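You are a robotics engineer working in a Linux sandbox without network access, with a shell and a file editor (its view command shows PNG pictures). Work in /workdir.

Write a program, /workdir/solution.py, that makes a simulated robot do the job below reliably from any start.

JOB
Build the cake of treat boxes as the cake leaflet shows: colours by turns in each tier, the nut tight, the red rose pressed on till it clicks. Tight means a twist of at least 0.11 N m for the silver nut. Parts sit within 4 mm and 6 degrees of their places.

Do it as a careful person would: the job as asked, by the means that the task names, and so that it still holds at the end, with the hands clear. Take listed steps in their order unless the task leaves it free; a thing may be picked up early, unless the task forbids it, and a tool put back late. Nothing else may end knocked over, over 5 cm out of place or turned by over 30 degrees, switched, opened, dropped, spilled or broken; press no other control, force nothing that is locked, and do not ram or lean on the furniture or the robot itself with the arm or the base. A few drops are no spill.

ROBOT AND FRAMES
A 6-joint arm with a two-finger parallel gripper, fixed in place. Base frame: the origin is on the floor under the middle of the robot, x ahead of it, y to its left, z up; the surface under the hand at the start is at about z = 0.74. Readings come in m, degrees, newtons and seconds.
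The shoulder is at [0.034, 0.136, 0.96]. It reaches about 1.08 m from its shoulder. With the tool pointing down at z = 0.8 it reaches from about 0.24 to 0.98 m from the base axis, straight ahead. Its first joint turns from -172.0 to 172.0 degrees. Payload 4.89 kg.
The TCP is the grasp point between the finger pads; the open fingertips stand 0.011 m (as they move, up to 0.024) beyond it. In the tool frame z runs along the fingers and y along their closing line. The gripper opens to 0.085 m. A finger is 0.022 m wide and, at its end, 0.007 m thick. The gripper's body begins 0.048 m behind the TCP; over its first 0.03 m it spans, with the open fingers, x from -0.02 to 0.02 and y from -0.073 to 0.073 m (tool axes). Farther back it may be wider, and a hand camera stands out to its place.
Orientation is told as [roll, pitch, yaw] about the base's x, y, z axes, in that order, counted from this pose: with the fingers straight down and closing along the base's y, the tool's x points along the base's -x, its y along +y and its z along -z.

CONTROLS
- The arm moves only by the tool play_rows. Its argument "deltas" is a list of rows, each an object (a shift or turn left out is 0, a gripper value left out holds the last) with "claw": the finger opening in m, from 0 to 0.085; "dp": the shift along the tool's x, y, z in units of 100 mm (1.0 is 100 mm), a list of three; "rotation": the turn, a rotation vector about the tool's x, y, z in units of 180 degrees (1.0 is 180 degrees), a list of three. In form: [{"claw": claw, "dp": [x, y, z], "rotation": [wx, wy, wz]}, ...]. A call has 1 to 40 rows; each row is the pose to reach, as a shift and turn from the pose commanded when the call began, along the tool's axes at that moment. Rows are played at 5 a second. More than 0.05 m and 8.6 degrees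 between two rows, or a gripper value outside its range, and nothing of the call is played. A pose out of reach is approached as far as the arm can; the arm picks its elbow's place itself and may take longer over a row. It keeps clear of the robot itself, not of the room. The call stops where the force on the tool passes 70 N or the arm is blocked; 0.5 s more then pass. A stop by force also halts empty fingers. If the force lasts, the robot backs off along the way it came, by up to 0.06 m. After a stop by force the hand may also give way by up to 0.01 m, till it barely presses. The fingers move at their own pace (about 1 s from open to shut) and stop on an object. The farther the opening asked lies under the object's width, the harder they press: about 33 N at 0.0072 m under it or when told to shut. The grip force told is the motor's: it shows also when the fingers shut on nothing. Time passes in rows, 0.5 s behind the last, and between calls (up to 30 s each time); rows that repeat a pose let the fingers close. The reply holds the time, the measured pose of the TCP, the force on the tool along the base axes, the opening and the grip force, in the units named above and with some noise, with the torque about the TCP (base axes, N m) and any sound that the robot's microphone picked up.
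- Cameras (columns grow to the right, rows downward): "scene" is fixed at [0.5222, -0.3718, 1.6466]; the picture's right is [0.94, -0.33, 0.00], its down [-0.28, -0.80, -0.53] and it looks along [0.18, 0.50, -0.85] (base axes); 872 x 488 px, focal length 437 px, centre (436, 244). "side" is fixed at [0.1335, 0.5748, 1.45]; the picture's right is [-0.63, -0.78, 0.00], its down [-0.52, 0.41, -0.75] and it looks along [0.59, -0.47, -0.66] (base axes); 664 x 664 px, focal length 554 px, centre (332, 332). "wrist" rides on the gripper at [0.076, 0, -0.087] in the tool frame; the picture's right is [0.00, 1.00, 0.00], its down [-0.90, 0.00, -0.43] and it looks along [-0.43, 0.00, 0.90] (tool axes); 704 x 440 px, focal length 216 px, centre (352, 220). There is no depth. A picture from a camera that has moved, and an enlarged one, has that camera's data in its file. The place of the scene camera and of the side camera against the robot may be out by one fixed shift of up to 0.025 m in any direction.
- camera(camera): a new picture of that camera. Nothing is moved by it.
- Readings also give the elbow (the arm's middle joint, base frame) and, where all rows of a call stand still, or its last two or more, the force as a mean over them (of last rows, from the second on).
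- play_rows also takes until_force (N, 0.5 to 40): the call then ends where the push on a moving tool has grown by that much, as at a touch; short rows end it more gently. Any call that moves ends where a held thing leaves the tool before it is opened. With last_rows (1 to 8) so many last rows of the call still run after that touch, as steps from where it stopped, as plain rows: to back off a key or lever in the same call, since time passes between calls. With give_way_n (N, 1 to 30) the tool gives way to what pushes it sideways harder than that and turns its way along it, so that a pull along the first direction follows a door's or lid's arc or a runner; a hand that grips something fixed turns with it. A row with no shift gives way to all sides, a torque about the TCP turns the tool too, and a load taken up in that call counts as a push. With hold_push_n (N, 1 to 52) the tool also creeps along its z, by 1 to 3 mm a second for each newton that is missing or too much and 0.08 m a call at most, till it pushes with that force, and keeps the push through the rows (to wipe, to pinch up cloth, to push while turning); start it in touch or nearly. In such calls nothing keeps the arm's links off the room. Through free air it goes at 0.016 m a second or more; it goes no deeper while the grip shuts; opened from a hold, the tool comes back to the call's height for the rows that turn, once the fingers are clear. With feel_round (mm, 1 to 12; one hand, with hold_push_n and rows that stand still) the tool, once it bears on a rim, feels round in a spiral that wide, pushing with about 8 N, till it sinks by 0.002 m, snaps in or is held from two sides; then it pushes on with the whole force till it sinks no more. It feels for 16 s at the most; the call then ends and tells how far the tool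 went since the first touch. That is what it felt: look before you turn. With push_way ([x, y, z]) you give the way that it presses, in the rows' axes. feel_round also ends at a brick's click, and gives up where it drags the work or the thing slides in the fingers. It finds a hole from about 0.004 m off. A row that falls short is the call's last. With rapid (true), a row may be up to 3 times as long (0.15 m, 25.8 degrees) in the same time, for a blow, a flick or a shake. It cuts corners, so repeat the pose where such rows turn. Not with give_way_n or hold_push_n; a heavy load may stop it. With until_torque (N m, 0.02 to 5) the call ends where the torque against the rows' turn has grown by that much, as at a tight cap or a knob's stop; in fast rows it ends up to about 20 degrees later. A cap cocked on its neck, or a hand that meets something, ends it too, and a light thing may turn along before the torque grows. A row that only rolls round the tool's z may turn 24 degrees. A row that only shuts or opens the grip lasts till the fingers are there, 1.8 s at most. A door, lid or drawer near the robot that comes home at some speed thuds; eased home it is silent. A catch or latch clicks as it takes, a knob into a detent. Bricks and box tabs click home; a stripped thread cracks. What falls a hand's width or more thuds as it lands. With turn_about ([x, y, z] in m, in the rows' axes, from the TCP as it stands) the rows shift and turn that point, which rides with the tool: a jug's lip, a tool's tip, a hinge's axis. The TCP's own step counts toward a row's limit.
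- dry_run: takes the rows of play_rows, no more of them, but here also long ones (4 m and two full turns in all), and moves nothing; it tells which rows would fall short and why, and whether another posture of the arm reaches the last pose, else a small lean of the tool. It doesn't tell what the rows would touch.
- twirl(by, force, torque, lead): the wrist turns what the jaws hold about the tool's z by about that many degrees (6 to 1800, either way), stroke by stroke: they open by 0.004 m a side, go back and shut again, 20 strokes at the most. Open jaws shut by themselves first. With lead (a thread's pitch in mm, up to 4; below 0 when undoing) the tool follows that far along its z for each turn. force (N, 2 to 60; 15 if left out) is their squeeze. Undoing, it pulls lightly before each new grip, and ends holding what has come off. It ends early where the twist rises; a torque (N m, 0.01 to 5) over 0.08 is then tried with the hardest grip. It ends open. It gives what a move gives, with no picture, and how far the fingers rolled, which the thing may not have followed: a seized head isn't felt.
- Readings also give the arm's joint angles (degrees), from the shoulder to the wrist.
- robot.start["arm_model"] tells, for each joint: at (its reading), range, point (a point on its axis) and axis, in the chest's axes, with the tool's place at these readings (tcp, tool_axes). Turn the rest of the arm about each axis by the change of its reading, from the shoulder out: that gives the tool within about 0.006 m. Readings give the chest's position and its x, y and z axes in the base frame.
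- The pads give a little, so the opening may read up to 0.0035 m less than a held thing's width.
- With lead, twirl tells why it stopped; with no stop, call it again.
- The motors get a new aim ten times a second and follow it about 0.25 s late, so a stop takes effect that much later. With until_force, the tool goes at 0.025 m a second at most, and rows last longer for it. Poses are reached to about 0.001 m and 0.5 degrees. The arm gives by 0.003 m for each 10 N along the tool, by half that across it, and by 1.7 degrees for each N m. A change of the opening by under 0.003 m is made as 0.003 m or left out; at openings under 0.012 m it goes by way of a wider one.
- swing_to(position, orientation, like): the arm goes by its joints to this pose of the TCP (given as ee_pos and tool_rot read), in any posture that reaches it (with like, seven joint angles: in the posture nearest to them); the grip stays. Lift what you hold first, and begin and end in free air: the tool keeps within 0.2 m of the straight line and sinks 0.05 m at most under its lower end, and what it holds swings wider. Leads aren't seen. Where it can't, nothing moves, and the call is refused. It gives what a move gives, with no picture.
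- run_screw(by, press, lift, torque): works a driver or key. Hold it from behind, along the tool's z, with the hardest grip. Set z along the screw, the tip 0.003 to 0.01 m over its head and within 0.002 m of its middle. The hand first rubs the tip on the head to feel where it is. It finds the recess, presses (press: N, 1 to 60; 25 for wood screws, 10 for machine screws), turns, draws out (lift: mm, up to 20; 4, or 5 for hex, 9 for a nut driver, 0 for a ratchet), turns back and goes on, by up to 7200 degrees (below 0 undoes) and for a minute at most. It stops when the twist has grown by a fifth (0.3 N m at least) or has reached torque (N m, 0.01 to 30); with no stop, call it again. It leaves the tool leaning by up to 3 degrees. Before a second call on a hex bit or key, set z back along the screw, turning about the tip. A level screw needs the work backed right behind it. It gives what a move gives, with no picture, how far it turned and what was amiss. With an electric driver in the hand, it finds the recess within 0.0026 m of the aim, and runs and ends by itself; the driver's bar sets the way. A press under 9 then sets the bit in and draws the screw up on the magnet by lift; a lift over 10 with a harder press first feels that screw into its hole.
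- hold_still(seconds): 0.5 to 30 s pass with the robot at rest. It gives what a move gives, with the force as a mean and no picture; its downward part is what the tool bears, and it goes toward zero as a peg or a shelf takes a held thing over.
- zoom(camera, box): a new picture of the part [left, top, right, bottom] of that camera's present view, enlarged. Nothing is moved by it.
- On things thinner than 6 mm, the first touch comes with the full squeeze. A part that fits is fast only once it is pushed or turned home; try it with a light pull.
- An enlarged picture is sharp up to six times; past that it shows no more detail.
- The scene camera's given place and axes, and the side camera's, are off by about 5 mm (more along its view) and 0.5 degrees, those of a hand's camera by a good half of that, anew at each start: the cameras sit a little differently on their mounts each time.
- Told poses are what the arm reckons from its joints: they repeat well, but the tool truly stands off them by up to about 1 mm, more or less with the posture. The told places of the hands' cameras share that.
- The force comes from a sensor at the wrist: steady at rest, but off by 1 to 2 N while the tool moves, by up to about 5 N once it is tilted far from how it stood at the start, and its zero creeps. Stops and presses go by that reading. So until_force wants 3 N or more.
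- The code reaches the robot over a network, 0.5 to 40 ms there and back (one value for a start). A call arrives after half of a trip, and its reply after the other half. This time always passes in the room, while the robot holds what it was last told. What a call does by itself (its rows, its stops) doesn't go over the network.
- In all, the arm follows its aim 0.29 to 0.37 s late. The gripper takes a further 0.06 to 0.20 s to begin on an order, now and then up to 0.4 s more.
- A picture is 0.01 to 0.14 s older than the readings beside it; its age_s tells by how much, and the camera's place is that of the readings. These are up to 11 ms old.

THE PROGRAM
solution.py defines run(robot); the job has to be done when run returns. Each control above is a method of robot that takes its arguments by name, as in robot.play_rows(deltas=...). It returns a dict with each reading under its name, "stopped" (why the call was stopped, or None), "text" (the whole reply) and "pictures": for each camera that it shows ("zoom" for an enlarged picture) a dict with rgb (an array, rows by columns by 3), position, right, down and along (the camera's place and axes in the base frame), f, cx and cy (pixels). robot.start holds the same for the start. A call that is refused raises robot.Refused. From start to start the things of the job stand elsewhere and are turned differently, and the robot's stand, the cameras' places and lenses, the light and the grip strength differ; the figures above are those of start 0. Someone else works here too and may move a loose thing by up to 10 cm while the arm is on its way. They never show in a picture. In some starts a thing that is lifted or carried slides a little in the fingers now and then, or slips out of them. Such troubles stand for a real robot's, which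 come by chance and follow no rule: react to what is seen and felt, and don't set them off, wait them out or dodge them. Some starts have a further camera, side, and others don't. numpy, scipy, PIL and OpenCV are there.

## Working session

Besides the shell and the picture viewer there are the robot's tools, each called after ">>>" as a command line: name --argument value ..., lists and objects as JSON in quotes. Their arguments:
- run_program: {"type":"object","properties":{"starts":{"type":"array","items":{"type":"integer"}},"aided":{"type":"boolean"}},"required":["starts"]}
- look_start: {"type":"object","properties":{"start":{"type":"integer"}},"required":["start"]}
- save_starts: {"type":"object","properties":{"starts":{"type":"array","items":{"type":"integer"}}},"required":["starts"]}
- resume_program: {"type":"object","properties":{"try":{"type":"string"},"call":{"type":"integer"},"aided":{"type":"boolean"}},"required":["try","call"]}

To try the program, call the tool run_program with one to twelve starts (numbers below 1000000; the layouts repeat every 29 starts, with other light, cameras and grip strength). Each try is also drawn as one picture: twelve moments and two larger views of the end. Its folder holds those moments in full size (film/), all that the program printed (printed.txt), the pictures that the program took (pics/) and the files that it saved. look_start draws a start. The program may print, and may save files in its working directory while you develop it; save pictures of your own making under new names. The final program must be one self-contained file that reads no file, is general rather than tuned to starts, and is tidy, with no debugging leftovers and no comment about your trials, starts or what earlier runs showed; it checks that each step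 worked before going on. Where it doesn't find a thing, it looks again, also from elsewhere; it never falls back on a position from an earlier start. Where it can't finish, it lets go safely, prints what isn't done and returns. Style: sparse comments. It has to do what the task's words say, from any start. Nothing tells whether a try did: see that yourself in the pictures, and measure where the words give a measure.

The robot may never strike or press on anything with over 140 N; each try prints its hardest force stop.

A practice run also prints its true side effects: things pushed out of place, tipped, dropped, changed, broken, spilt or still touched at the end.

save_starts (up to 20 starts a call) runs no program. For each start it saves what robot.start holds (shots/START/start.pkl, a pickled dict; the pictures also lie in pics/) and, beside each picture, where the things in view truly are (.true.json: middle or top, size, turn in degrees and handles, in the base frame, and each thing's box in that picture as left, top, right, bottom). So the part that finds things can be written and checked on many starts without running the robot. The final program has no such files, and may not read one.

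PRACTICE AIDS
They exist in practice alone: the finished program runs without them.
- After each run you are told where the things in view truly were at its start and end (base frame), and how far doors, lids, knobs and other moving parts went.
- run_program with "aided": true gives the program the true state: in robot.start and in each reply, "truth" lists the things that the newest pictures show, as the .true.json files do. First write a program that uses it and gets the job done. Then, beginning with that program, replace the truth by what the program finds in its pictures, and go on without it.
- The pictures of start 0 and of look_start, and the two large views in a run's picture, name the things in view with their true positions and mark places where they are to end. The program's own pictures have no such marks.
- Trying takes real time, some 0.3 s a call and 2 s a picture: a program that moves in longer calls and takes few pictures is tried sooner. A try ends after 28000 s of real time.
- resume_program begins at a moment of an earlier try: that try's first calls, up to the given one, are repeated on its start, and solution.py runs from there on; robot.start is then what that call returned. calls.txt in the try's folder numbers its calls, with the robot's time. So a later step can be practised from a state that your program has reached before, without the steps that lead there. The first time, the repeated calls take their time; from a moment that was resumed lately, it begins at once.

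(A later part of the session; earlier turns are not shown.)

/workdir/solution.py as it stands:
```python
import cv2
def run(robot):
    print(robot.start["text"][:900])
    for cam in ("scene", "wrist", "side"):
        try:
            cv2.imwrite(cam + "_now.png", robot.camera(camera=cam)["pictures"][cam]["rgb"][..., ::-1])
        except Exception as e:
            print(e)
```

```bash
cd /workdir && wc -l dev/p*.py dev/final_v2.py && cat dev/p5_build.py
```

```text
   266 dev/p1_geom.py
   365 dev/p2_vis.py
   149 dev/p3_arm.py
   172 dev/p4_bench.py
    79 dev/p4_old.py
   636 dev/p5_build.py
   312 dev/p5_old.py
   507 dev/p5_v14.py
  1564 dev/final_v2.py
  4050 total


# ---------------------------------------------------------------- building

ROOM = 6 * MM  # between each finger and a part that it is to grip
SQUEEZE, LIGHT_SQUEEZE = 7.5 * MM, 2.5 * MM
SNUG, TIGHT = 0.08, 0.14  # N m: the nut is spun down to the first, then turned on till it bears the second
SLIDES = sorted(itertools.product((0, 6, -6, 14, -14, 24, -24), (0, 4, 8), (0, 8, -8)),  # pitch, drop in mm, spin
                key=lambda slide: np.abs(slide) @ [2, 3, 2])


def grasp(kind, turn, lean, past=0.0):
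    """The tool's pose in the frame of the part that it holds."""
    height = max(kind.grip, kind.ledge + 2 * MM + 11 * MM * abs(np.sin(lean)))
    return frame(height * Z + past * np.sin(lean) * flat(turn), hand(turn, lean)) @ frame(-fingertip(kind.width) * Z)


def body_grasp(kind, turn, way):
    """The tool's pose in the frame of a box that it holds by lid and bottom, short of the flower."""
    out = flat(turn)
    tip = max(kind.width / 2 + 3 * MM, (kind.corners @ out).max() - 20 * MM)
    axes = np.c_[np.cross(out, way * Z), way * Z, -out]
    return frame((tip + fingertip(kind.ledge)) * out + kind.ledge / 2 * Z, axes)


def by_body(G):
    return abs(G[2, 1]) > 0.7


def breadth(kind, G):
    """The width that the fingers span in this grasp."""
    return kind.ledge if by_body(G) else kind.width


def backed(T, kind, gap=0.012):
    """The pose from which the fingers go straight in to grip at T."""
    return T @ frame(-(kind.height - kind.grip + gap) * Z)


class Baker:
    def __init__(self, robot):
        self.robot, self.arm = robot, Arm(robot)
        self.bench = None
        self.held = None  # its pose is in the tool frame
        self.nudges = itertools.cycle(((0, 0), (-0.04, 0.05), (0.02, -0.05), (-0.07, -0.03)))

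    # Finding things

    def find_stand(self):
        low, high = np.array([0.3, -0.5]), np.array([1.05, 0.6])
        level = self.bench.level if self.bench else MAT_HEIGHT
        for x, y in ((0.68, 0.05), (0.58, 0.05), (0.7, 0.3), (0.7, -0.2)):
            self.move(frame([x, y, 1.12], hand()), claw=0.085)
            view = self.arm.look()
            if not self.bench:
                view.lens.mat = mat_colour(view)
            plan = Plan(view, low, high, level + RIM)
            for found in plan.propose(OUTLINE, grid(low, high, 3 * MM), [frame(level * Z)], 1):
                if found.score > 0.46:
                    return found.pose
        raise Trouble("the large plate is not to be seen")

    def view_mat(self, stand):
        views, nudge = [], next(self.nudges)
        for dx, dy in ((-0.13, 0), (-0.13, 0.26), (0.06, 0.26), (0.06, 0), (0.06, -0.26), (-0.13, -0.26)):
            point = stand[:3, 3] + [dx + nudge[0], dy + nudge[1], 0.01]
            self.move(self.arm.vantage(point, 0.36, ahead=8 * DEG), claw=0.085)
            views.append(self.arm.look(point, 0.185))
        return views

    def view_cake(self, stand):
        views = []
        for heading in (-80 * DEG, 80 * DEG):
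            self.move(self.arm.vantage(stand[:3, 3] + 0.06 * Z, 0.26, heading, 15 * DEG, 15 * DEG), claw=0.085)
            views.append(self.arm.look(Thing(STAND, stand).corners, 0.015))
        return views

    def follow_cake(self):
        """Views the cake from two sides, and looks round for it if it is not where it was."""
        bench = self.bench
        for _ in range(2):
            views = self.view_cake(bench.stand.pose)
            shift = bench.stand_shift(views)
            if shift is not None:
                bench.move_cake(shift * (norm(shift) > 0.8 * MM))
                return views
            bench.move_cake((self.find_stand() - bench.stand.pose)[:3, 3])
        raise Trouble("the large plate could not be measured")

    def touch_floor(self, stand):
        """The height of the large plate's floor, by a light touch."""
        arm = self.arm
        floor = frame(stand[:3, 3] + [-0.06, 0, FLOOR + fingertip(0.02)], hand())
        arm.go(shifted(floor, 0.15 * Z), claw=0.02)
        arm.go(shifted(floor, 0.02 * Z), shifted(floor, 5 * MM * Z))
        missed = arm.feel(shifted(floor, -6 * MM * Z), step=0.7 * MM, force=3)
        height = arm.pose[2, 3] - fingertip(arm.opening)
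        arm.go(shifted(floor, 0.15 * Z))
        if missed:
            raise Trouble("the large plate is not where it was seen")
        return height

    def survey(self):
        self.arm.lens.error = np.eye(4)
        stand = self.find_stand()
        views, close = self.view_mat(stand), self.view_cake(stand)
        self.arm.find_mount(views + close)
        stand = calibrate(stand, views + close, 5 * MM)
        if agreement(STAND, stand, close)[0] < 0.55:
            raise Trouble("the large plate could not be measured")
        note("seen", stand[:3, 3] / MM)
        stand[2, 3] = self.touch_floor(stand) - FLOOR
        stand = calibrate(stand, views + close, 0.1 * MM)
        self.bench = Bench(stand, views)
        self.bench.take_stock(views)
        note("survey", stand[:3, 3] / MM, self.bench.low, self.bench.high, np.array(agreement(STAND, stand, close)), "missing", [(k.name, self.bench.missing(k)) for k in PARTS if self.bench.missing(k)], "odd", [t for t in self.bench.loose if t.score < 0.6 or tilt(t.pose) > 0.05], "doubtful", self.bench.doubtful)

    def check(self, place, views):
        """Looks for a part in its place, and lists it as built or, if it is off, as loose."""
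        bench, kind = self.bench, place.kind
        felt = bench.built.pop(place, None)
        others, found = list(bench.built.values()), []
        for rise, lean, reach, doubt in ((0.6, 0.3, 1.5, 0), (4, 8, 4, 0.2 / len(views))):
            pose = fit(kind, bench.pose(place), views, rise=rise * MM, lean=lean * DEG, reach=reach * MM, others=others)
            found.append(Thing(kind, pose, np.prod(agreement(kind, pose, views, others)) - doubt))
        thing = max(found, key=lambda thing: thing.score)
        note("check", round(place.angle / DEG), thing, "misfit %.1f" % (bench.misfit(place, thing.pose) / MM))
        snap(views[-1], [thing] + others)
        if thing.score > 0.45 and bench.misfit(place, thing.pose) < SEATED and kind is not ROSE:
            bench.built[place] = thing
        elif felt and not kind.orbit:
            bench.built[place] = felt  # it was felt going down the rod
        else:
            bench.adopt([thing], 0.45)
        return place in bench.built

    def spot(self, thing, views, reach, tumbled=False):
        """Measures a loose part afresh, within reach of where it was; tells how well the last view bears it out."""
        bench, kind, middle = self.bench, thing.kind, thing.middle
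        margin, known = reach + kind.radius + 0.03, bench.things(thing)
        plans = [Plan(view, middle[:2] - margin, middle[:2] + margin, middle[2]) for view in views[-1 - tumbled:]]
        groups = odd_rests(kind, thing.corners[:, 2].min()) if tumbled else usual_rests(kind, bench.level)
        places = grid(middle[:2] - reach, middle[:2] + reach)
        found = search(kind, plans, places, groups, known, 1 if tumbled else 3, views, [thing.pose])
        score = min(found[0].score, np.prod(agreement(kind, found[0].pose, views[-1:], known))) if found else 0.0
        note("spot", tumbled, "%.2f" % score, found[:2])
        if score > 0.3:
            thing.pose, thing.score = collar_side(found[0].pose, views) if kind is NUT else found[0].pose, score
        return score

    def locate(self, thing, heading):
        """Looks at a loose part from near by, and around it if it has gone; gives the views that show it."""
        arm, opening = self.arm, thing.kind.width + 2 * ROOM
        for distance, reach in ((0.2, 0.03), (0.3, 0.12), (0.2, 0.03)):
            self.move(arm.vantage(thing.middle, distance, heading, ahead=8 * DEG), claw=opening)
            views = [arm.look(thing.corners, reach + 0.01)]
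            score = self.spot(thing, views, reach)
            if reach > 0.1:
                continue
            if score > 0.15 and (score < 0.7 or tilt(thing.pose) > 5 * DEG):
                aside = heading - np.copysign(90 * DEG, wrap(heading - arm.bearing(arm.pose)))
                self.move(arm.vantage(thing.middle, distance, aside, 15 * DEG, 8 * DEG))
                views.append(arm.look(thing.corners, reach + 0.01))
                score = self.spot(thing, views, 0.02, tumbled=True)
            if score > 0.5:
                return views
        return None

    def hunt(self, lost):
        """Looks from three sides for a part that has fallen out of the fingers."""
        arm, bench = self.arm, self.bench
        point, views = np.r_[lost.middle[:2], bench.level + 0.03], []
        for heading in (-90 * DEG, 90 * DEG, 0):
            self.move(arm.vantage(point, 0.32, heading, 15 * DEG, 8 * DEG), claw=0.085)
            views.append(arm.look(point, 0.14))
        for thing in bench.loose:
            if apart(thing.pose, lost.pose) < 0.11:
                self.spot(thing, views, 0.02)
        bench.take_stock(views, dropped=True, around=point[:2])
        note("hunt", bench.missing(lost.kind), bench.loose[-1:], bench.doubtful)

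    # Moving about

    def move(self, goal, claw=None):
        """Goes to a pose by a low and short way above the loose parts, round or over the cake."""
        arm, bench = self.arm, self.bench
        if not bench:
            return arm.go(goal, claw=claw)
        points = np.vstack([hand_points(round(opening / MM)) for opening in {arm.opening, claw or arm.opening}])
        if self.held:
            points = np.vstack([points, apply(self.held.pose, self.held.kind.surface)])

        def raised(T, height):
            return shifted(T, max(bench.level + height - apply(T, points)[:, 2].min(), 0) * Z)

        def detours(a, b):
            centre = bench.stand.pose[:3, 3] * [1, 1, 0]
            first, last = [np.arctan2(*(T[:3, 3] - centre)[1::-1]) for T in (a, b)]
            poses = arm.path([b], 0.02, a)
            short = wrap(last - first)
            for way in (short, short - np.sign(short) * 2 * np.pi):
                angles = np.linspace(first, first + way, len(poses) + 2)[1:]
                yield [frame(centre + max(0.1, apart(T, bench.stand.pose)) * flat(angle) + T[2, 3] * Z, T[:3, :3])
                       for T, angle in zip(poses, angles)][1::2]

        def clear(T, ends):
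            needed = min(0.006 + 0.15 * min(apart(T, end) for end in ends), 0.012)
            return arm.reaches(T, 0.002, np.pi) and bench.clearance(apply(T, points), enough=0.013) > needed

        ways = []
        for height in np.arange(0.07, 0.24, 0.015):
            a, b = raised(arm.pose, height), raised(goal, height)
            for via in ([], *detours(a, b)):
                ways.append((5 * height + sum(map(apart, [a, *via], [*via, b])), a, via, b))
        for _, a, via, b in sorted(ways, key=lambda way: way[0]):
            if all(clear(T, (a, b)) for T in arm.path([a, *via, b], 0.015, a)):
                return arm.go(a, a, *via, b, b, goal, claw=claw)
        raise Trouble("there is no clear way for the arm")

    def room_for(self, kind, pose, G, but=None):
        """The open hand's clearance in this grasp of a part at this pose, and on its ways to and from it."""
        T = pose @ G
        poses = [T, shifted(T, 0.02 * Z), backed(T, kind), shifted(backed(T, kind), 0.04 * Z)]
        if not all(self.arm.reaches(tool) for tool in poses + [shifted(T, 0.075 * Z)]):
            return -1.0
        points = hand_points(round((breadth(kind, G) + 2 * ROOM) / MM))
        return min(self.bench.clearance(apply(tool, points), but) for tool in poses)

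    # Picking up

    def choose_grasp(self, thing, goal):
        """A grasp that takes the part to its goal or, failing that, to a better spot; and whether it is the first."""
        kind, thing.pose = thing.kind, self.bench.settled(thing)
        if kind.orbit:
            # The camera makes a box out best from its rounded side.
            direct = [(side + turn, 0, cost + abs(turn) / 10)
                      for side, cost in ((180, 0), (0, 16)) for turn in range(-60, 61, 20)]
        else:
            axis = thing.pose[:3, 2]
            thing.pose = frame(thing.pose[:3, 3], rot(swing(axis)) @ rot(np.arctan2(axis[1], axis[0]) * Z))
            direct = [(a, 25 * (kind is COLUMN), 0) for a in range(0, 360, 15)]
        others = [(a, lean, abs(lean) / 5) for a in range(0, 360, 15) for lean in (0, 15, 25, 35, -25, -45, -60, -75)]
        side, ends = np.eye(4), [np.eye(4)] + [kind.over] * (kind is COLUMN)
        if kind in (NUT, ROSE) and thing.pose[2, 2] < -0.4:
            side, direct = kind.over, []
            others = [(a, lean, cost) for a in range(0, 360, 15) for lean, cost in ((-60, 0), (-45, 10))]
        direct, others = [[(cost - past / 6, side @ grasp(kind, turn * DEG, lean * DEG, past * MM))
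                           for turn, lean, cost in choices for past in ((6, 3, 0) if lean else (6,))]
                          for choices in (direct, others)]
        bodily = [(0, body_grasp(kind, way * turn * DEG, side)) for turn in (60, 75, 90, 165, 180) if kind.orbit
                  for way, side in itertools.product((1, -1), repeat=2)]
        for choices in (direct, others, bodily):
            options = []
            for (cost, G), end in itertools.product(choices, ends):
                T = thing.pose @ end @ G
                if T[2, 2] < -0.48:
                    options.append((cost + abs(wrap(heading_of(T) - self.arm.bearing(T))) + 8 * (1 + T[2, 2]), end, G))
            best, lowest = None, np.inf
            for cost, end, G in sorted(options, key=lambda option: option[0]):
                if cost >= lowest:
                    break
                room = self.room_for(kind, thing.pose @ end, G, thing)
                if choices is direct and kind.orbit and room > 0:
                    room = min(room, self.room_for(kind, goal, G, thing))
                cost += (0.012 - room) / MM
                if room > (2 if choices is direct else 0.5) * MM and cost < lowest:
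                    best, lowest = (end, G), cost
            if best:
                thing.pose = thing.pose @ best[0]
                return best[1], choices is direct
        return None, False

    def pick(self, thing, goal):
        """Picks the part up; tells whether it is then held as its goal needs."""
        arm, bench, kind = self.arm, self.bench, thing.kind
        G, _ = self.choose_grasp(thing, goal)
        views = self.locate(thing, 0.0 if G is None else heading_of(thing.pose @ G))
        if not views:
            bench.loose.remove(thing)
            return False
        G, direct = self.choose_grasp(thing, goal)
        if G is None:
            note("no grasp", thing)
< truncated lines 295-333 >
...kind
        view = arm.look(apply(arm.pose, self.held.corners), 0.01)
        others = [thing for thing in self.bench.things() if apart(thing.pose, arm.pose) < 0.15]
        pads = frame((fingertip(self.held_width()) - 6 * MM) * Z)
        best, highest = None, 0.0
        expected = apply(view.tool, self.held.corners)
        for pitch, drop, spin in SLIDES:
            grip = shifted(view.tool @ pads, -drop * MM * Z)
            slid = frame(R=rot(pitch * DEG * Y)) @ inv(pads) @ self.held.pose @ frame(R=rot(spin * DEG * Z))
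            for across, roll in ((0.15 * MM, 0.5 * DEG), (play, 1.5 * DEG)):
                pose = solve(kind, [view], lambda x: (grip @ frame(x[:3], rot(x[3:])) @ slid, arm.lens.error),
                             np.array([1.5 * MM, across, 1 * MM, roll, 2 * DEG, 5 * DEG]), 1.5 * MM, others)
                edges, colours = agreement(kind, pose, [view], others)
                score = edges + 0.05 * np.exp(-(norm(apply(pose, kind.corners) - expected, axis=1).max() / 0.003) ** 2)
                if score > highest + 0.02 and colours > 0.4:
                    best, highest = pose, score
            if highest > 0.85:
                break
        snap(view, [Thing(kind, pose if best is None else best)])
        if highest < 0.58 or not self.holding():
            raise Trouble(f"the {kind.name} is not in the fingers as it should be")
        change = inv(self.held.pose) @ inv(view.tool) @ best
        note("inspect", change[:3, 3] / MM, rotvec(change[:3, :3]) / DEG, round(highest, 2))
        self.held.pose = inv(view.tool) @ best

    def fetch(self, kind, goal):
        bench, tried = self.bench, []
        for _ in range(5):
            loose = [thing for thing in bench.loose if thing.kind is kind]
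            if not loose:
                loose = [thing for thing in bench.doubtful
                         if thing.kind is kind and not overlap(thing, bench.things())][:1]
                if not loose:
                    break
                bench.doubtful.remove(loose[0])
                bench.loose += loose
            tried.append(min(loose, key=lambda thing: apart(thing.pose, goal) + tilt(thing.pose) - 0.2 * thing.score
                             + 0.5 * tried.count(thing)))
            if self.pick(tried[-1], goal):
                return
            if self.held:
                self.set_aside()
        raise Trouble(f"no {kind.name} could be found and picked up")

    # Setting down

    def carrying(self, pose):
        """The tool's pose that brings the held part to this pose."""
        return pose @ inv(self.held.pose)

    def let_go(self):
        """Opens the fingers and draws them clear; gives the part where it was left."""
        arm, kind = self.arm, self.held.kind
        thing = Thing(kind, arm.pose @ self.held.pose)
        arm.grip(self.held_width() + 2 * ROOM)
        self.held = None
        arm.go(backed(arm.pose, kind), step=0.015)
        return thing

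    def attitude(self):
        """How the held part can be set down: upright, or as near to that as the grasp allows."""
        kind, fingers = self.held.kind, self.held.pose[2, :3]
        if by_body(inv(self.held.pose)):
            return min((rests[0][:3, :3] for rests in usual_rests(kind, 0)), key=lambda R: R[2] @ fingers)
        lean = swing(-fingers)
        # An upturned part is laid on its side first; a box held from the side is set on its edge, to tip home.
        give = 90 * DEG if norm(lean) > 90 * DEG else max(norm(lean) - 45 * DEG, 0) * bool(kind.orbit)
        return rot(-lean * give / (norm(lean) + 1e-9))

    def set_aside(self):
        """Puts the held part on a free spot of the mat, to be gripped afresh."""
        arm, bench, kind = self.arm, self.bench, self.held.kind
        G, tipped = inv(self.held.pose), self.attitude()
        fingers = apply(G, hand_points(round((self.held_width() + 2 * ROOM) / MM)))
        lift = np.clip((kind.corners @ tipped[2]).min() - (fingers @ tipped[2]).min() + 1.2 * MM, 0, 5 * MM)
        spots = [shifted(rest, [*xy, lift]) for rest in resting(kind, bench.level, tipped, 30 * DEG)
                 for xy in grid(bench.low + 0.03, bench.high - 0.03, 0.02)]

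        def cost(spot):
            T = self.carrying(spot)
            return apart(spot, arm.pose) + 0.03 * abs(wrap(heading_of(T) - arm.bearing(T)))

        def better(spot):
            following = self.choose_grasp(Thing(kind, spot), spot)[0]
            return following is not None and not by_body(following)

        spots.sort(key=cost)
        for gap, spot in itertools.product((0.03, 0.015), spots):
            body = apply(spot, kind.surface) + MM * Z
            if (bench.on_mat(body, 0.015).all() and arm.reaches(frame(spot[:3, 3] + 0.13 * Z, hand()), 0.04)
                    and bench.clearance(body, enough=gap) >= gap
                    and self.room_for(kind, spot, G) > 0.2 * gap and (not by_body(G) or better(spot))):
                break
        else:
            raise Trouble(f"there is no room to put the {kind.name} down")
        note("set aside", Thing(kind, spot))
        self.move(self.carrying(shifted(spot, 0.02 * Z)))
        self.inspect()
        arm.feel(self.carrying(shifted(spot, 4 * MM * Z)))
        arm.feel(self.carrying(shifted(spot, -1 * MM * Z)), step=1 * MM)
        bench.loose.append(self.let_go())

    def aim(self):
        """Measures the held part and the cake; gives the shift at which the cake is seen from here."""
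        bench = self.bench
        self.inspect()
        view = self.arm.look(bench.stand.corners)
        shift = bench.stand_shift([view], [Thing(self.held.kind, view.tool @ self.held.pose)])
        if shift is None or norm(shift) > 2 * MM:
            raise Trouble("the cake is not where it was")
        return shift

    def set_box(self, place):
        arm, bench, kind = self.arm, self.bench, place.kind

        def at(rise, out=0.0):
            return self.carrying(bench.pose(place, rise, out))

        self.fetch(kind, bench.pose(place, out=4 * MM))
        for _ in range(3):
            self.move(at(kind.height + 0.012, 4 * MM))
            self.inspect()
            arm.go(at(kind.ledge + 4 * MM, 4 * MM), step=0.015)
            if arm.feel(at(9 * MM, 4 * MM), at(9 * MM), at(9 * MM)):
                arm.feel(at(-0.3 * MM), step=1.5 * MM)
            self.inspect()
            note("down %.1f" % (bench.misfit(place, arm.pose @ self.held.pose) / MM), arm.force)
            if bench.misfit(place, arm.pose @ self.held.pose) < 0.65 * SEATED:
                thing = self.let_go()
                if self.check(place, [arm.look(thing.corners, 0.01)]):
                    return
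                break
        raise Trouble(f"the {kind.name} does not sit in its place")

    def thread(self, place):
        """Brings a part down over the rod till it rests."""
        arm, bench, kind = self.arm, self.bench, place.kind
        self.fetch(kind, bench.pose(place))
        heading, shift = arm.bearing(bench.stand.pose @ frame(R=DOWN)), np.zeros(3)

        def at(height):
            pose = shifted(bench.pose(place, height - place.height), shift)
            return self.carrying(pose @ frame(R=rot((heading - heading_of(self.carrying(pose))) * Z)))

        def height():
            return (arm.pose @ self.held.pose)[2, 3] - bench.level

        for _ in range(3):
            self.move(at(ROD_TOP + 0.012))
            shift = 0.5 * self.aim()
            arm.go(at(ROD_TOP + 3 * MM), step=0.01)
            if not arm.feel(at(ROD_TOP - 4 * MM), step=1 * MM, force=8):
                note("blocked", height() / MM, arm.force)
                shift = self.feel_for_rod(at(ROD_TOP + 1 * MM))
            if shift is None:
                shift = np.zeros(3)
                continue
            arm.feel(at(place.height + 3 * MM), step=(3 if kind in (COLUMN, PLATE) else 1) * MM, force=10)
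            arm.feel(at(place.height - 4 * MM), step=0.8 * MM, force=6)
            note("rests at", height() / MM, arm.force)
            if height() < place.height + 3 * MM:
                return
        raise Trouble(f"the {kind.name} does not go down the rod")

    def feel_for_rod(self, above):
        """Tries spots round the aim till the held part slips over the rod; gives its offset there."""
        arm = self.arm
        for radius, count in ((0.9 * MM, 6), (1.8 * MM, 12)):
            for angle in np.arange(count) * 2 * np.pi / count:
                T = shifted(above, radius * flat(angle))
                arm.go(shifted(arm.pose, (above - arm.pose)[2, 3] * Z), T)
                if arm.feel(shifted(T, -5 * MM * Z), step=1 * MM, force=6):
                    note("found rod", radius, angle / DEG)
                    return (arm.pose @ self.held.pose - self.bench.stand.pose)[:3, 3] * [1, 1, 0]
        return None

    def set_on_rod(self, place):
        self.thread(place)
        self.bench.built[place] = self.let_go()

    # The steps of the leaflet

    def fill(self, places):
        for thing in self.bench.strays():
            self.pick(thing, thing.pose)
            if self.held:
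                self.set_aside()
        for place in places:
            if place not in self.bench.built:
                (self.set_box if place.kind.orbit else self.set_on_rod)(place)
        views = self.follow_cake()
        if not all([self.check(place, views) for place in places]):
            raise Trouble("a part is not in its place")

    def wring(self):
        """Turns the nut on in short steps, reading the twist after each; gives the twist if it is then tight."""
        arm, start, idle, borne = self.arm, self.arm.pose, self.arm.twist, []
        arm.grip(0)
        arm.play([arm.pose @ frame(2 * MM * Z)])  # a light push keeps the cake from turning along
        for _ in range(20):
            if len(borne) == 3 or not self.grips(NUT.width) or arm.play([arm.pose @ frame(R=rot(4 * DEG * Z))]):
                break
            if arm.twist - idle > TIGHT:
                borne.append(arm.twist - idle)
            note("twist %.2f idle %.2f" % (arm.twist - idle, idle))
        arm.grip(NUT.width + 2 * ROOM)
        arm.go(start)
        return np.mean(borne) if len(borne) == 3 else None

    def tighten(self):
        arm, bench = self.arm, self.bench
        nut = bench.built[NUT_PLACE]
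        G = grasp(NUT, arm.bearing(bench.stand.pose @ frame(R=DOWN)), 0)
        T = bench.pose(Place(NUT, NUT_SEAT), 1.5 * MM) @ G
        self.move(backed(T, NUT, 0.025), claw=NUT.width + 2 * ROOM)
        if not arm.feel(backed(T, NUT, 4 * MM), T, T):
            raise Trouble("the fingers met something at the nut")
        for _ in range(10):
            snug = arm.read(self.robot.twirl(by=900, force=15, lead=1.0, torque=SNUG))
            note("twirl", snug, arm.pose[:3, 3] / MM)
            arm.go(T)
            twist = snug and self.wring()
            if twist:
                break
        else:
            raise Trouble("the nut does not get tight")
        arm.go(backed(T, NUT, 0.025), step=0.015)
        views = self.follow_cake()
        others = bench.things(nut)
        nut.pose = fit(NUT, bench.pose(Place(NUT, NUT_SEAT)), views, shift=1 * MM, lean=1 * DEG, others=others)
        note("nut", nut, np.array(agreement(NUT, nut.pose, views, others)))
        if nut.pose[2, 3] > bench.level + NUT_SEAT + 3 * MM:
            raise Trouble("the nut is not down on the small plate")
        print(f"The nut is tight at {twist:.2f} N m.")

    def press_rose(self):
        arm = self.arm
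        self.thread(ROSE_PLACE)
        rest = arm.pose
        for force in (20, 28, 36):
            arm.feel(shifted(rest, -force * 0.6 * MM * Z), step=0.8 * MM, force=force)
            note("pressed", force, arm.heard, (arm.pose - rest)[:3, 3] / MM, arm.force)
            if "snap" in arm.heard or "click" in arm.heard:
                self.bench.built[ROSE_PLACE] = self.let_go()
                return
        raise Trouble("the rose does not click")

    def recover(self, places):
        """Gets the hand free and takes stock anew."""
        arm, bench = self.arm, self.bench
        arm.read(self.robot.hold_still(seconds=1.0))
        if self.holding():
            try:
                self.set_aside()
            except Trouble:
                if self.holding():
                    raise
        lost, self.held = self.held and Thing(self.held.kind, arm.pose @ self.held.pose), None
        arm.grip(min(arm.opening + 0.015, 0.085))
        arm.go(arm.pose @ frame(-0.03 * Z), step=0.015)
        if not bench:
            return
        if not lost:
            bench.loose = []
        views = self.follow_cake()
        for place in places:
            self.check(place, views)
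        if lost and bench.missing(lost.kind) > 0:
            self.hunt(lost)
        if any(bench.missing(kind) > 0 for kind in PARTS):
            bench.take_stock(self.view_mat(bench.stand.pose), dropped=True)
            note("stock", "missing", [(k.name, self.bench.missing(k)) for k in PARTS if self.bench.missing(k)], "odd", [t for t in self.bench.loose if t.score < 0.6 or tilt(t.pose) > 0.05], "doubtful", self.bench.doubtful)

    def insist(self, step, places=()):
        for attempt in range(4 + len(places) // 2):
            try:
                if attempt:
                    self.recover(places)
                step()
                return True
            except (Trouble, self.robot.Refused) as trouble:
                print(f"Trying again: {trouble}.")
        return False

    def withdraw(self):
        """Puts down what is held, on whatever is below if need be, and takes the hand away."""
        arm = self.arm
        if self.holding():
            with contextlib.suppress(Trouble):
                self.set_aside()
        if self.holding():
            arm.feel(shifted(arm.pose, (self.bench.level - arm.pose[2, 3]) * Z))
            self.let_go()
        self.held = None
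        if self.bench:
            self.move(frame(self.bench.stand.pose[:3, 3] + [-0.2, 0, 0.3], hand()), claw=0.085)

    def build(self):
        steps = [("finding the parts", self.survey, [])]
        for name, places in (("the column", [COLUMN_PLACE]), ("the large boxes", LOWER_TIER),
                             ("the small plate", [PLATE_PLACE]), ("the small boxes", UPPER_TIER),
                             ("the nut", [NUT_PLACE])):
            steps.append((name, functools.partial(self.fill, places), places))
        steps += [("tightening the nut", self.tighten, []), ("the rose", self.press_rose, [ROSE_PLACE])]
        while steps and self.insist(*steps[0][1:]):
            steps.pop(0)
        try:
            self.withdraw()
        except (Trouble, self.robot.Refused) as trouble:
            print(f"The hand could not be withdrawn: {trouble}.")
        print("Not done: " + ", ".join(step[0] for step in steps) + "." if steps else "The cake is built.")


def run(robot):
    Baker(robot).build()
```

```bash
cd /workdir && cp dev/final_v2.py solution.py && cat dev/p4_bench.py
```

```text
# ---------------------------------------------------------------- the bench

MAT_HEIGHT, MAT_THICKNESS = 0.75, 10 * MM
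PARTS = (PLATE, PINK, BLUE, CREAM, GREEN, ROSE, COLUMN, NUT)  # the plainest to see come first
SEATED = 2.8 * MM  # the most that a part's corner may be off its place
UPPER_FLOOR = FLOOR + COLUMN.height + SMALL_FLOOR
NUT_SEAT = FLOOR + COLUMN.height + PLATE.height

Place = collections.namedtuple("Place", "kind height angle", defaults=[0.0])
COLUMN_PLACE, PLATE_PLACE = Place(COLUMN, FLOOR), Place(PLATE, FLOOR + COLUMN.height)
NUT_PLACE, ROSE_PLACE = Place(NUT, NUT_SEAT + 6 * MM), Place(ROSE, ROD_TOP - 7 * MM)  # where they first come to rest
LOWER_TIER = [Place((PINK, BLUE)[k % 2], FLOOR, (45 + 45 * k) * DEG) for k in range(8)]
UPPER_TIER = [Place((GREEN, CREAM)[k % 2], UPPER_FLOOR, (30 + 60 * k) * DEG) for k in range(6)]


def mat_colour(view):
    """The chroma of the largest of the greenest areas in a view."""
    tints = cv2.GaussianBlur(chroma(view.logs), (0, 0), 1)
    lit = (view.clear > 0) & (view.logs[..., 1] > np.median(view.logs[..., 1]) - 0.7)
    greenest = lit & (tints[..., 0] < np.percentile(tints[lit][:, 0], 3) + 0.07)
    count, labels, stats, _ = cv2.connectedComponentsWithStats(cv2.erode(greenest.astype(np.uint8), np.ones((3, 3))))
    return np.median(tints[labels == 1 + stats[1:, cv2.CC_STAT_AREA].argmax()], 0) if count > 1 else view.lens.mat


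def mat_corners(views, stand):
    x, y = [stand[k, 3] + np.arange(-reach, reach, 2 * MM) for k, reach in enumerate((0.35, 0.55))]
    points = np.dstack([*np.meshgrid(x, y, indexing="ij"), np.full((len(x), len(y)), stand[2, 3])])
    mat = np.zeros(points.shape[:2], bool)
    for view in views:
        uv = view.project(points)
        mat |= (likeness("mat", sample(view.logs, uv), view.lens.mat) > 0.5) & (sample(view.clear, uv) > 0.99)
    if not mat.any():
        raise Trouble("the mat is not to be seen")
    x, y = x[mat.sum(1) > 0.4 * mat.sum(1).max()], y[mat.sum(0) > 0.4 * mat.sum(0).max()]
    return np.array([x[0], y[0]]) - MM, np.array([x[-1], y[-1]]) + MM


def leaflet_foot(views, edge):
    """The line behind this point of the mat's edge where wood gives way to paper; the edge itself if none shows."""
    lines = [frame(edge + x * X, rot(turn * DEG * Z)) for x in np.arange(0.01, 0.16, 2 * MM) for turn in range(-30, 31)]
    sides = np.array([[x, y, 0] for x in (-2.5 * MM, 2.5 * MM) for y in np.arange(-0.16, 0.16, 8 * MM)])
    points, rises, seen = np.array([apply(line, sides) for line in lines]), 0.0, 1e-6
    for view in views:
        uv = view.project(points)
        before, behind = np.split(chroma(sample(view.logs, uv))[..., 1], 2, axis=1)
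        shown = np.minimum(*np.split(sample(view.clear, uv), 2, axis=1)) > 0.99
        rises, seen = rises + shown * np.clip((behind - before) / 0.08, -1, 1), seen + shown
    scores = (rises / seen).mean(1)
    note("leaflet %.2f" % scores.max(), (lines[scores.argmax()][:3, 3] - edge) / MM, yaw(lines[scores.argmax()]) / DEG)
    return lines[scores.argmax()] if scores.max() > 0.5 else frame(edge)


class Bench:
    """What stands where: the mat, the cake so far and the loose parts."""

    def __init__(self, stand, views):
        low, high = mat_corners(views, stand)
        self.stand, self.low, self.high, self.level = Thing(STAND, stand), low, high, stand[2, 3]
        self.built, self.loose, self.doubtful = {}, [], []
        foot = leaflet_foot(views, np.array([high[0], stand[1, 3], self.level - MAT_THICKNESS]))
        leaflet = Kind("leaflet", [block((0, 0.3), (-0.3, 0.3), (-0.1, 0))], {})
        self.leaflet = Thing(leaflet, foot @ frame(R=rot(-60 * DEG * Y)))
        batten = Kind("batten", [block((low[0], high[0]), (-0.01, 0.01), (-0.01, 0.015))], {})
        self.battens = [Thing(batten, frame([0, y, self.level])) for y in (low[1] - 0.01, high[1] + 0.01)]

    def things(self, but=None):
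        return [thing for thing in [self.stand, *self.built.values(), *self.loose] if thing is not but]

    def on_mat(self, points, margin=0.0):
        return ((points[..., :2] > self.low + margin) & (points[..., :2] < self.high - margin)).all(-1)

    def ground(self, points, margin=0.0):
        return self.level - MAT_THICKNESS * ~self.on_mat(points, margin)

    def settled(self, thing):
        """The part's pose, raised if it would be sunk in the ground."""
        return shifted(thing.pose, max((self.ground(thing.corners, 8 * MM) - thing.corners[:, 2]).max(), 0) * Z)

    def clearance(self, points, but=None, enough=0.012):
        """How far these points stay from everything; below zero where they come too near the ground."""
        if (points[:, 2] - self.ground(points)).min() < 0.8 * MM:
            return -1.0
        gap = enough
        for thing in self.things(but) + [self.leaflet] + self.battens:
            near = points[norm(points - thing.middle, axis=1) < thing.kind.radius + gap]
            if len(near):
                gap = min(gap, thing.distance(near).min())
        return gap

    def pose(self, place, rise=0.0, out=0.0):
        """The pose of a part in its place in the cake, or that far above and outside it."""
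        radius = place.kind.orbit + out if place.kind.orbit else 0.0
        plate = self.built[PLATE_PLACE] if place in UPPER_TIER else self.stand
        at = np.r_[plate.pose[:2, 3], self.level + place.height + rise] + radius * flat(place.angle)
        return frame(at, rot(place.angle * Z))

    def misfit(self, place, pose):
        """How far the farthest corner of a part at this pose is from where it belongs."""
        goal = self.pose(place)
        if not place.kind.orbit:
            goal = goal @ frame(R=rot(yaw(pose) * Z))
        off = (apply(pose, place.kind.corners) - apply(goal, place.kind.corners)) * [1, 1, 0.7]  # heights are less sure
        return norm(off, axis=1).max()

    def stand_shift(self, views, held=()):
        """How far the views show the large plate to be from where it was; None if they don't show it there."""
        pose, others = self.stand.pose, [*self.built.values(), *held]
        stages = ((OUTLINE, [view.masked() for view in views], 6 * MM), (STAND, views, 1 * MM))
        for kind, seen, reach in stages:
            pose = fit(kind, pose, seen, shift=reach, rise=0.001 * MM, lean=1e-6, reach=reach, others=others)
        edges = np.mean([agreement(kind, pose, seen, others)[0] for kind, seen, _ in stages])
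        note("stand", (pose - self.stand.pose)[:2, 3] / MM, round(edges, 2))
        return (pose - self.stand.pose)[:3, 3] * [1, 1, 0] if edges > 0.3 else None

    def move_cake(self, by):
        for thing in [self.stand, *self.built.values()]:
            thing.pose = shifted(thing.pose, by)

    def missing(self, kind):
        return kind.count - sum(thing.kind is kind for thing in self.things())

    def strays(self):
        """The loose parts that lie on the cake."""
        centre = self.stand.pose[:2, 3]
        return [thing for thing in self.loose if norm(thing.corners[:, :2] - centre, axis=1).min() < 0.08]

    def berths(self, places, rise):
        """Those of the places where a part could rest this far above the mat, on the ground or on other things."""
        if rise <= -MAT_THICKNESS:
            places = places[~self.on_mat(places)]
        points = np.c_[places, np.full(len(places), self.level + rise + 6 * MM)]
        gap = np.full(len(places), np.inf)
        for thing in self.things() + [self.leaflet]:
            near = norm(points - thing.middle, axis=1) < thing.kind.radius + 0.02
            gap[near] = np.minimum(gap[near], thing.distance(points[near]))
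        return places[(gap > 0) & ((gap < 0.02) | (rise <= 0)) & (self.leaflet.distance(points) > 0.02 * (rise > 0))]

    def adopt(self, found, least):
        """Lists the surest of these as loose parts, as far as any are missing."""
        for thing in surest_first(found):
            if thing.score > least and self.missing(thing.kind) > 0 and not overlap(thing, self.things()):
                self.loose.append(thing)

    def take_stock(self, views, dropped=False, around=None):
        """Adds to the loose parts those that the views show: first those that rest flat, then any that have tumbled."""
        low, high = self.low - [0.11, 0.04], self.high + [0.08, 0.04]
        if around is not None:
            low, high = around - 0.11, around + 0.11
        places, plans, found = grid(low, high), [], {kind: [] for kind in PARTS}
        for view in views:
            middle = view.on_level(np.array(view.clear.shape[::-1])[None] / 2, self.level)[0, :2]
            plans.append(Plan(view, np.maximum(low - 0.04, middle - 0.22), np.minimum(high + 0.04, middle + 0.22),
                              self.level + 0.03))
        rises = (-0.005, 0.025, 0.05, 0.075, 0.1) if dropped else (-0.005,)
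        for rests, rise in [(usual_rests, 0), (usual_rests, -MAT_THICKNESS)] + [(odd_rests, rise) for rise in rises]:
            for plan in plans:
                plan.discount(self.things())
            for kind in PARTS:
                if self.missing(kind) > 0:
                    for thing in search(kind, plans, self.berths(places, rise), rests(kind, self.level + rise),
                                        self.things(), self.missing(kind) + 2):
                        nearest = thing.middle[:2].clip(self.low - 0.03, self.high + [0.05, 0])
                        thing.score -= 3 * norm(thing.middle[:2] - nearest)
                        found[kind].append(thing)
                    self.adopt(found[kind], 0.6 if around is None else 0.8)
        self.doubtful = []
        for kind in PARTS:
            self.adopt(found[kind], 0.35)
            rest = [thing for thing in found[kind] if thing.score > 0.2 and not overlap(thing, self.things())]
            self.doubtful += surest_first(rest)[:3]
```

```bash
cd /workdir && sed -n 283,340p dev/p5_build.py
```

```text
            note("no grasp", thing)
            return False
        before, width = Thing(kind, thing.pose), breadth(kind, G)
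        self.move(backed(thing.pose @ G, kind), claw=width + 2 * ROOM)
        views.append(arm.look(thing.corners, 0.01))
        score, axis = self.spot(thing, views, 0.004), thing.pose[:3, 2]
        if kind is COLUMN:
            axis = axis * np.sign(axis @ before.pose[:3, 2])
        if score < 0.45 or norm(thing.middle - before.middle) > 0.005 or axis @ before.pose[:3, 2] < 0.9:
            return False
        if not kind.orbit:
            tipped = rot(np.cross(before.pose[:3, 2], axis)) @ before.pose[:3, :3]
            thing.pose = frame(thing.middle, tipped) @ frame(-kind.middle)
        T = bench.settled(thing) @ G
        if not arm.feel(backed(T, kind, 4 * MM), T, T):
            raise Trouble(f"the fingers met something at the {kind.name}")
        arm.grip(width - (LIGHT_SQUEEZE if by_body(G) else SQUEEZE))
        note("gripped", direct, arm.opening, arm.force, "lean %.0f" % (np.arccos(-T[2, 2]) / DEG))
        if not self.grips(width):
            raise Trouble(f"the {kind.name} is not between the fingers")
        bench.loose.remove(thing)
        pose = inv(arm.pose) @ thing.pose
        self.held = Thing(kind, shifted(pose, -apply(pose, G[:3, 3])[1] * Y))
        if not arm.feel(*[shifted(arm.pose, 0.02 * Z)] * 2, force=10):
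            raise Trouble(f"the {kind.name} does not come along")
        self.inspect(1 * MM)
        return direct

    def grips(self, width):
        return -4.5 * MM < self.arm.opening - width < 3 * MM

    def held_width(self):
        return breadth(self.held.kind, inv(self.held.pose))

    def holding(self):
        return self.held and self.grips(self.held_width())

    def inspect(self, play=0.15 * MM):
        """Measures how the part sits in the fingers: it may have slid along the pads, but only by play across them."""
        arm, kind = self.arm, self.held.kind
        view = arm.look(apply(arm.pose, self.held.corners), 0.01)
        others = [thing for thing in self.bench.things() if apart(thing.pose, arm.pose) < 0.15]
        pads = frame((fingertip(self.held_width()) - 6 * MM) * Z)
        best, highest = None, 0.0
        expected = apply(view.tool, self.held.corners)
        for pitch, drop, spin in SLIDES:
            grip = shifted(view.tool @ pads, -drop * MM * Z)
            slid = frame(R=rot(pitch * DEG * Y)) @ inv(pads) @ self.held.pose @ frame(R=rot(spin * DEG * Z))
            for across, roll in ((0.15 * MM, 0.5 * DEG), (play, 1.5 * DEG)):
                pose = solve(kind, [view], lambda x: (grip @ frame(x[:3], rot(x[3:])) @ slid, arm.lens.error),
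                             np.array([1.5 * MM, across, 1 * MM, roll, 2 * DEG, 5 * DEG]), 1.5 * MM, others)
                edges, colours = agreement(kind, pose, [view], others)
                score = edges + 0.05 * np.exp(-(norm(apply(pose, kind.corners) - expected, axis=1).max() / 0.003) ** 2)
                if score > highest + 0.02 and colours > 0.4:
                    best, highest = pose, score
            if highest > 0.85:
                break
        snap(view, [Thing(kind, pose if best is None else best)])
```

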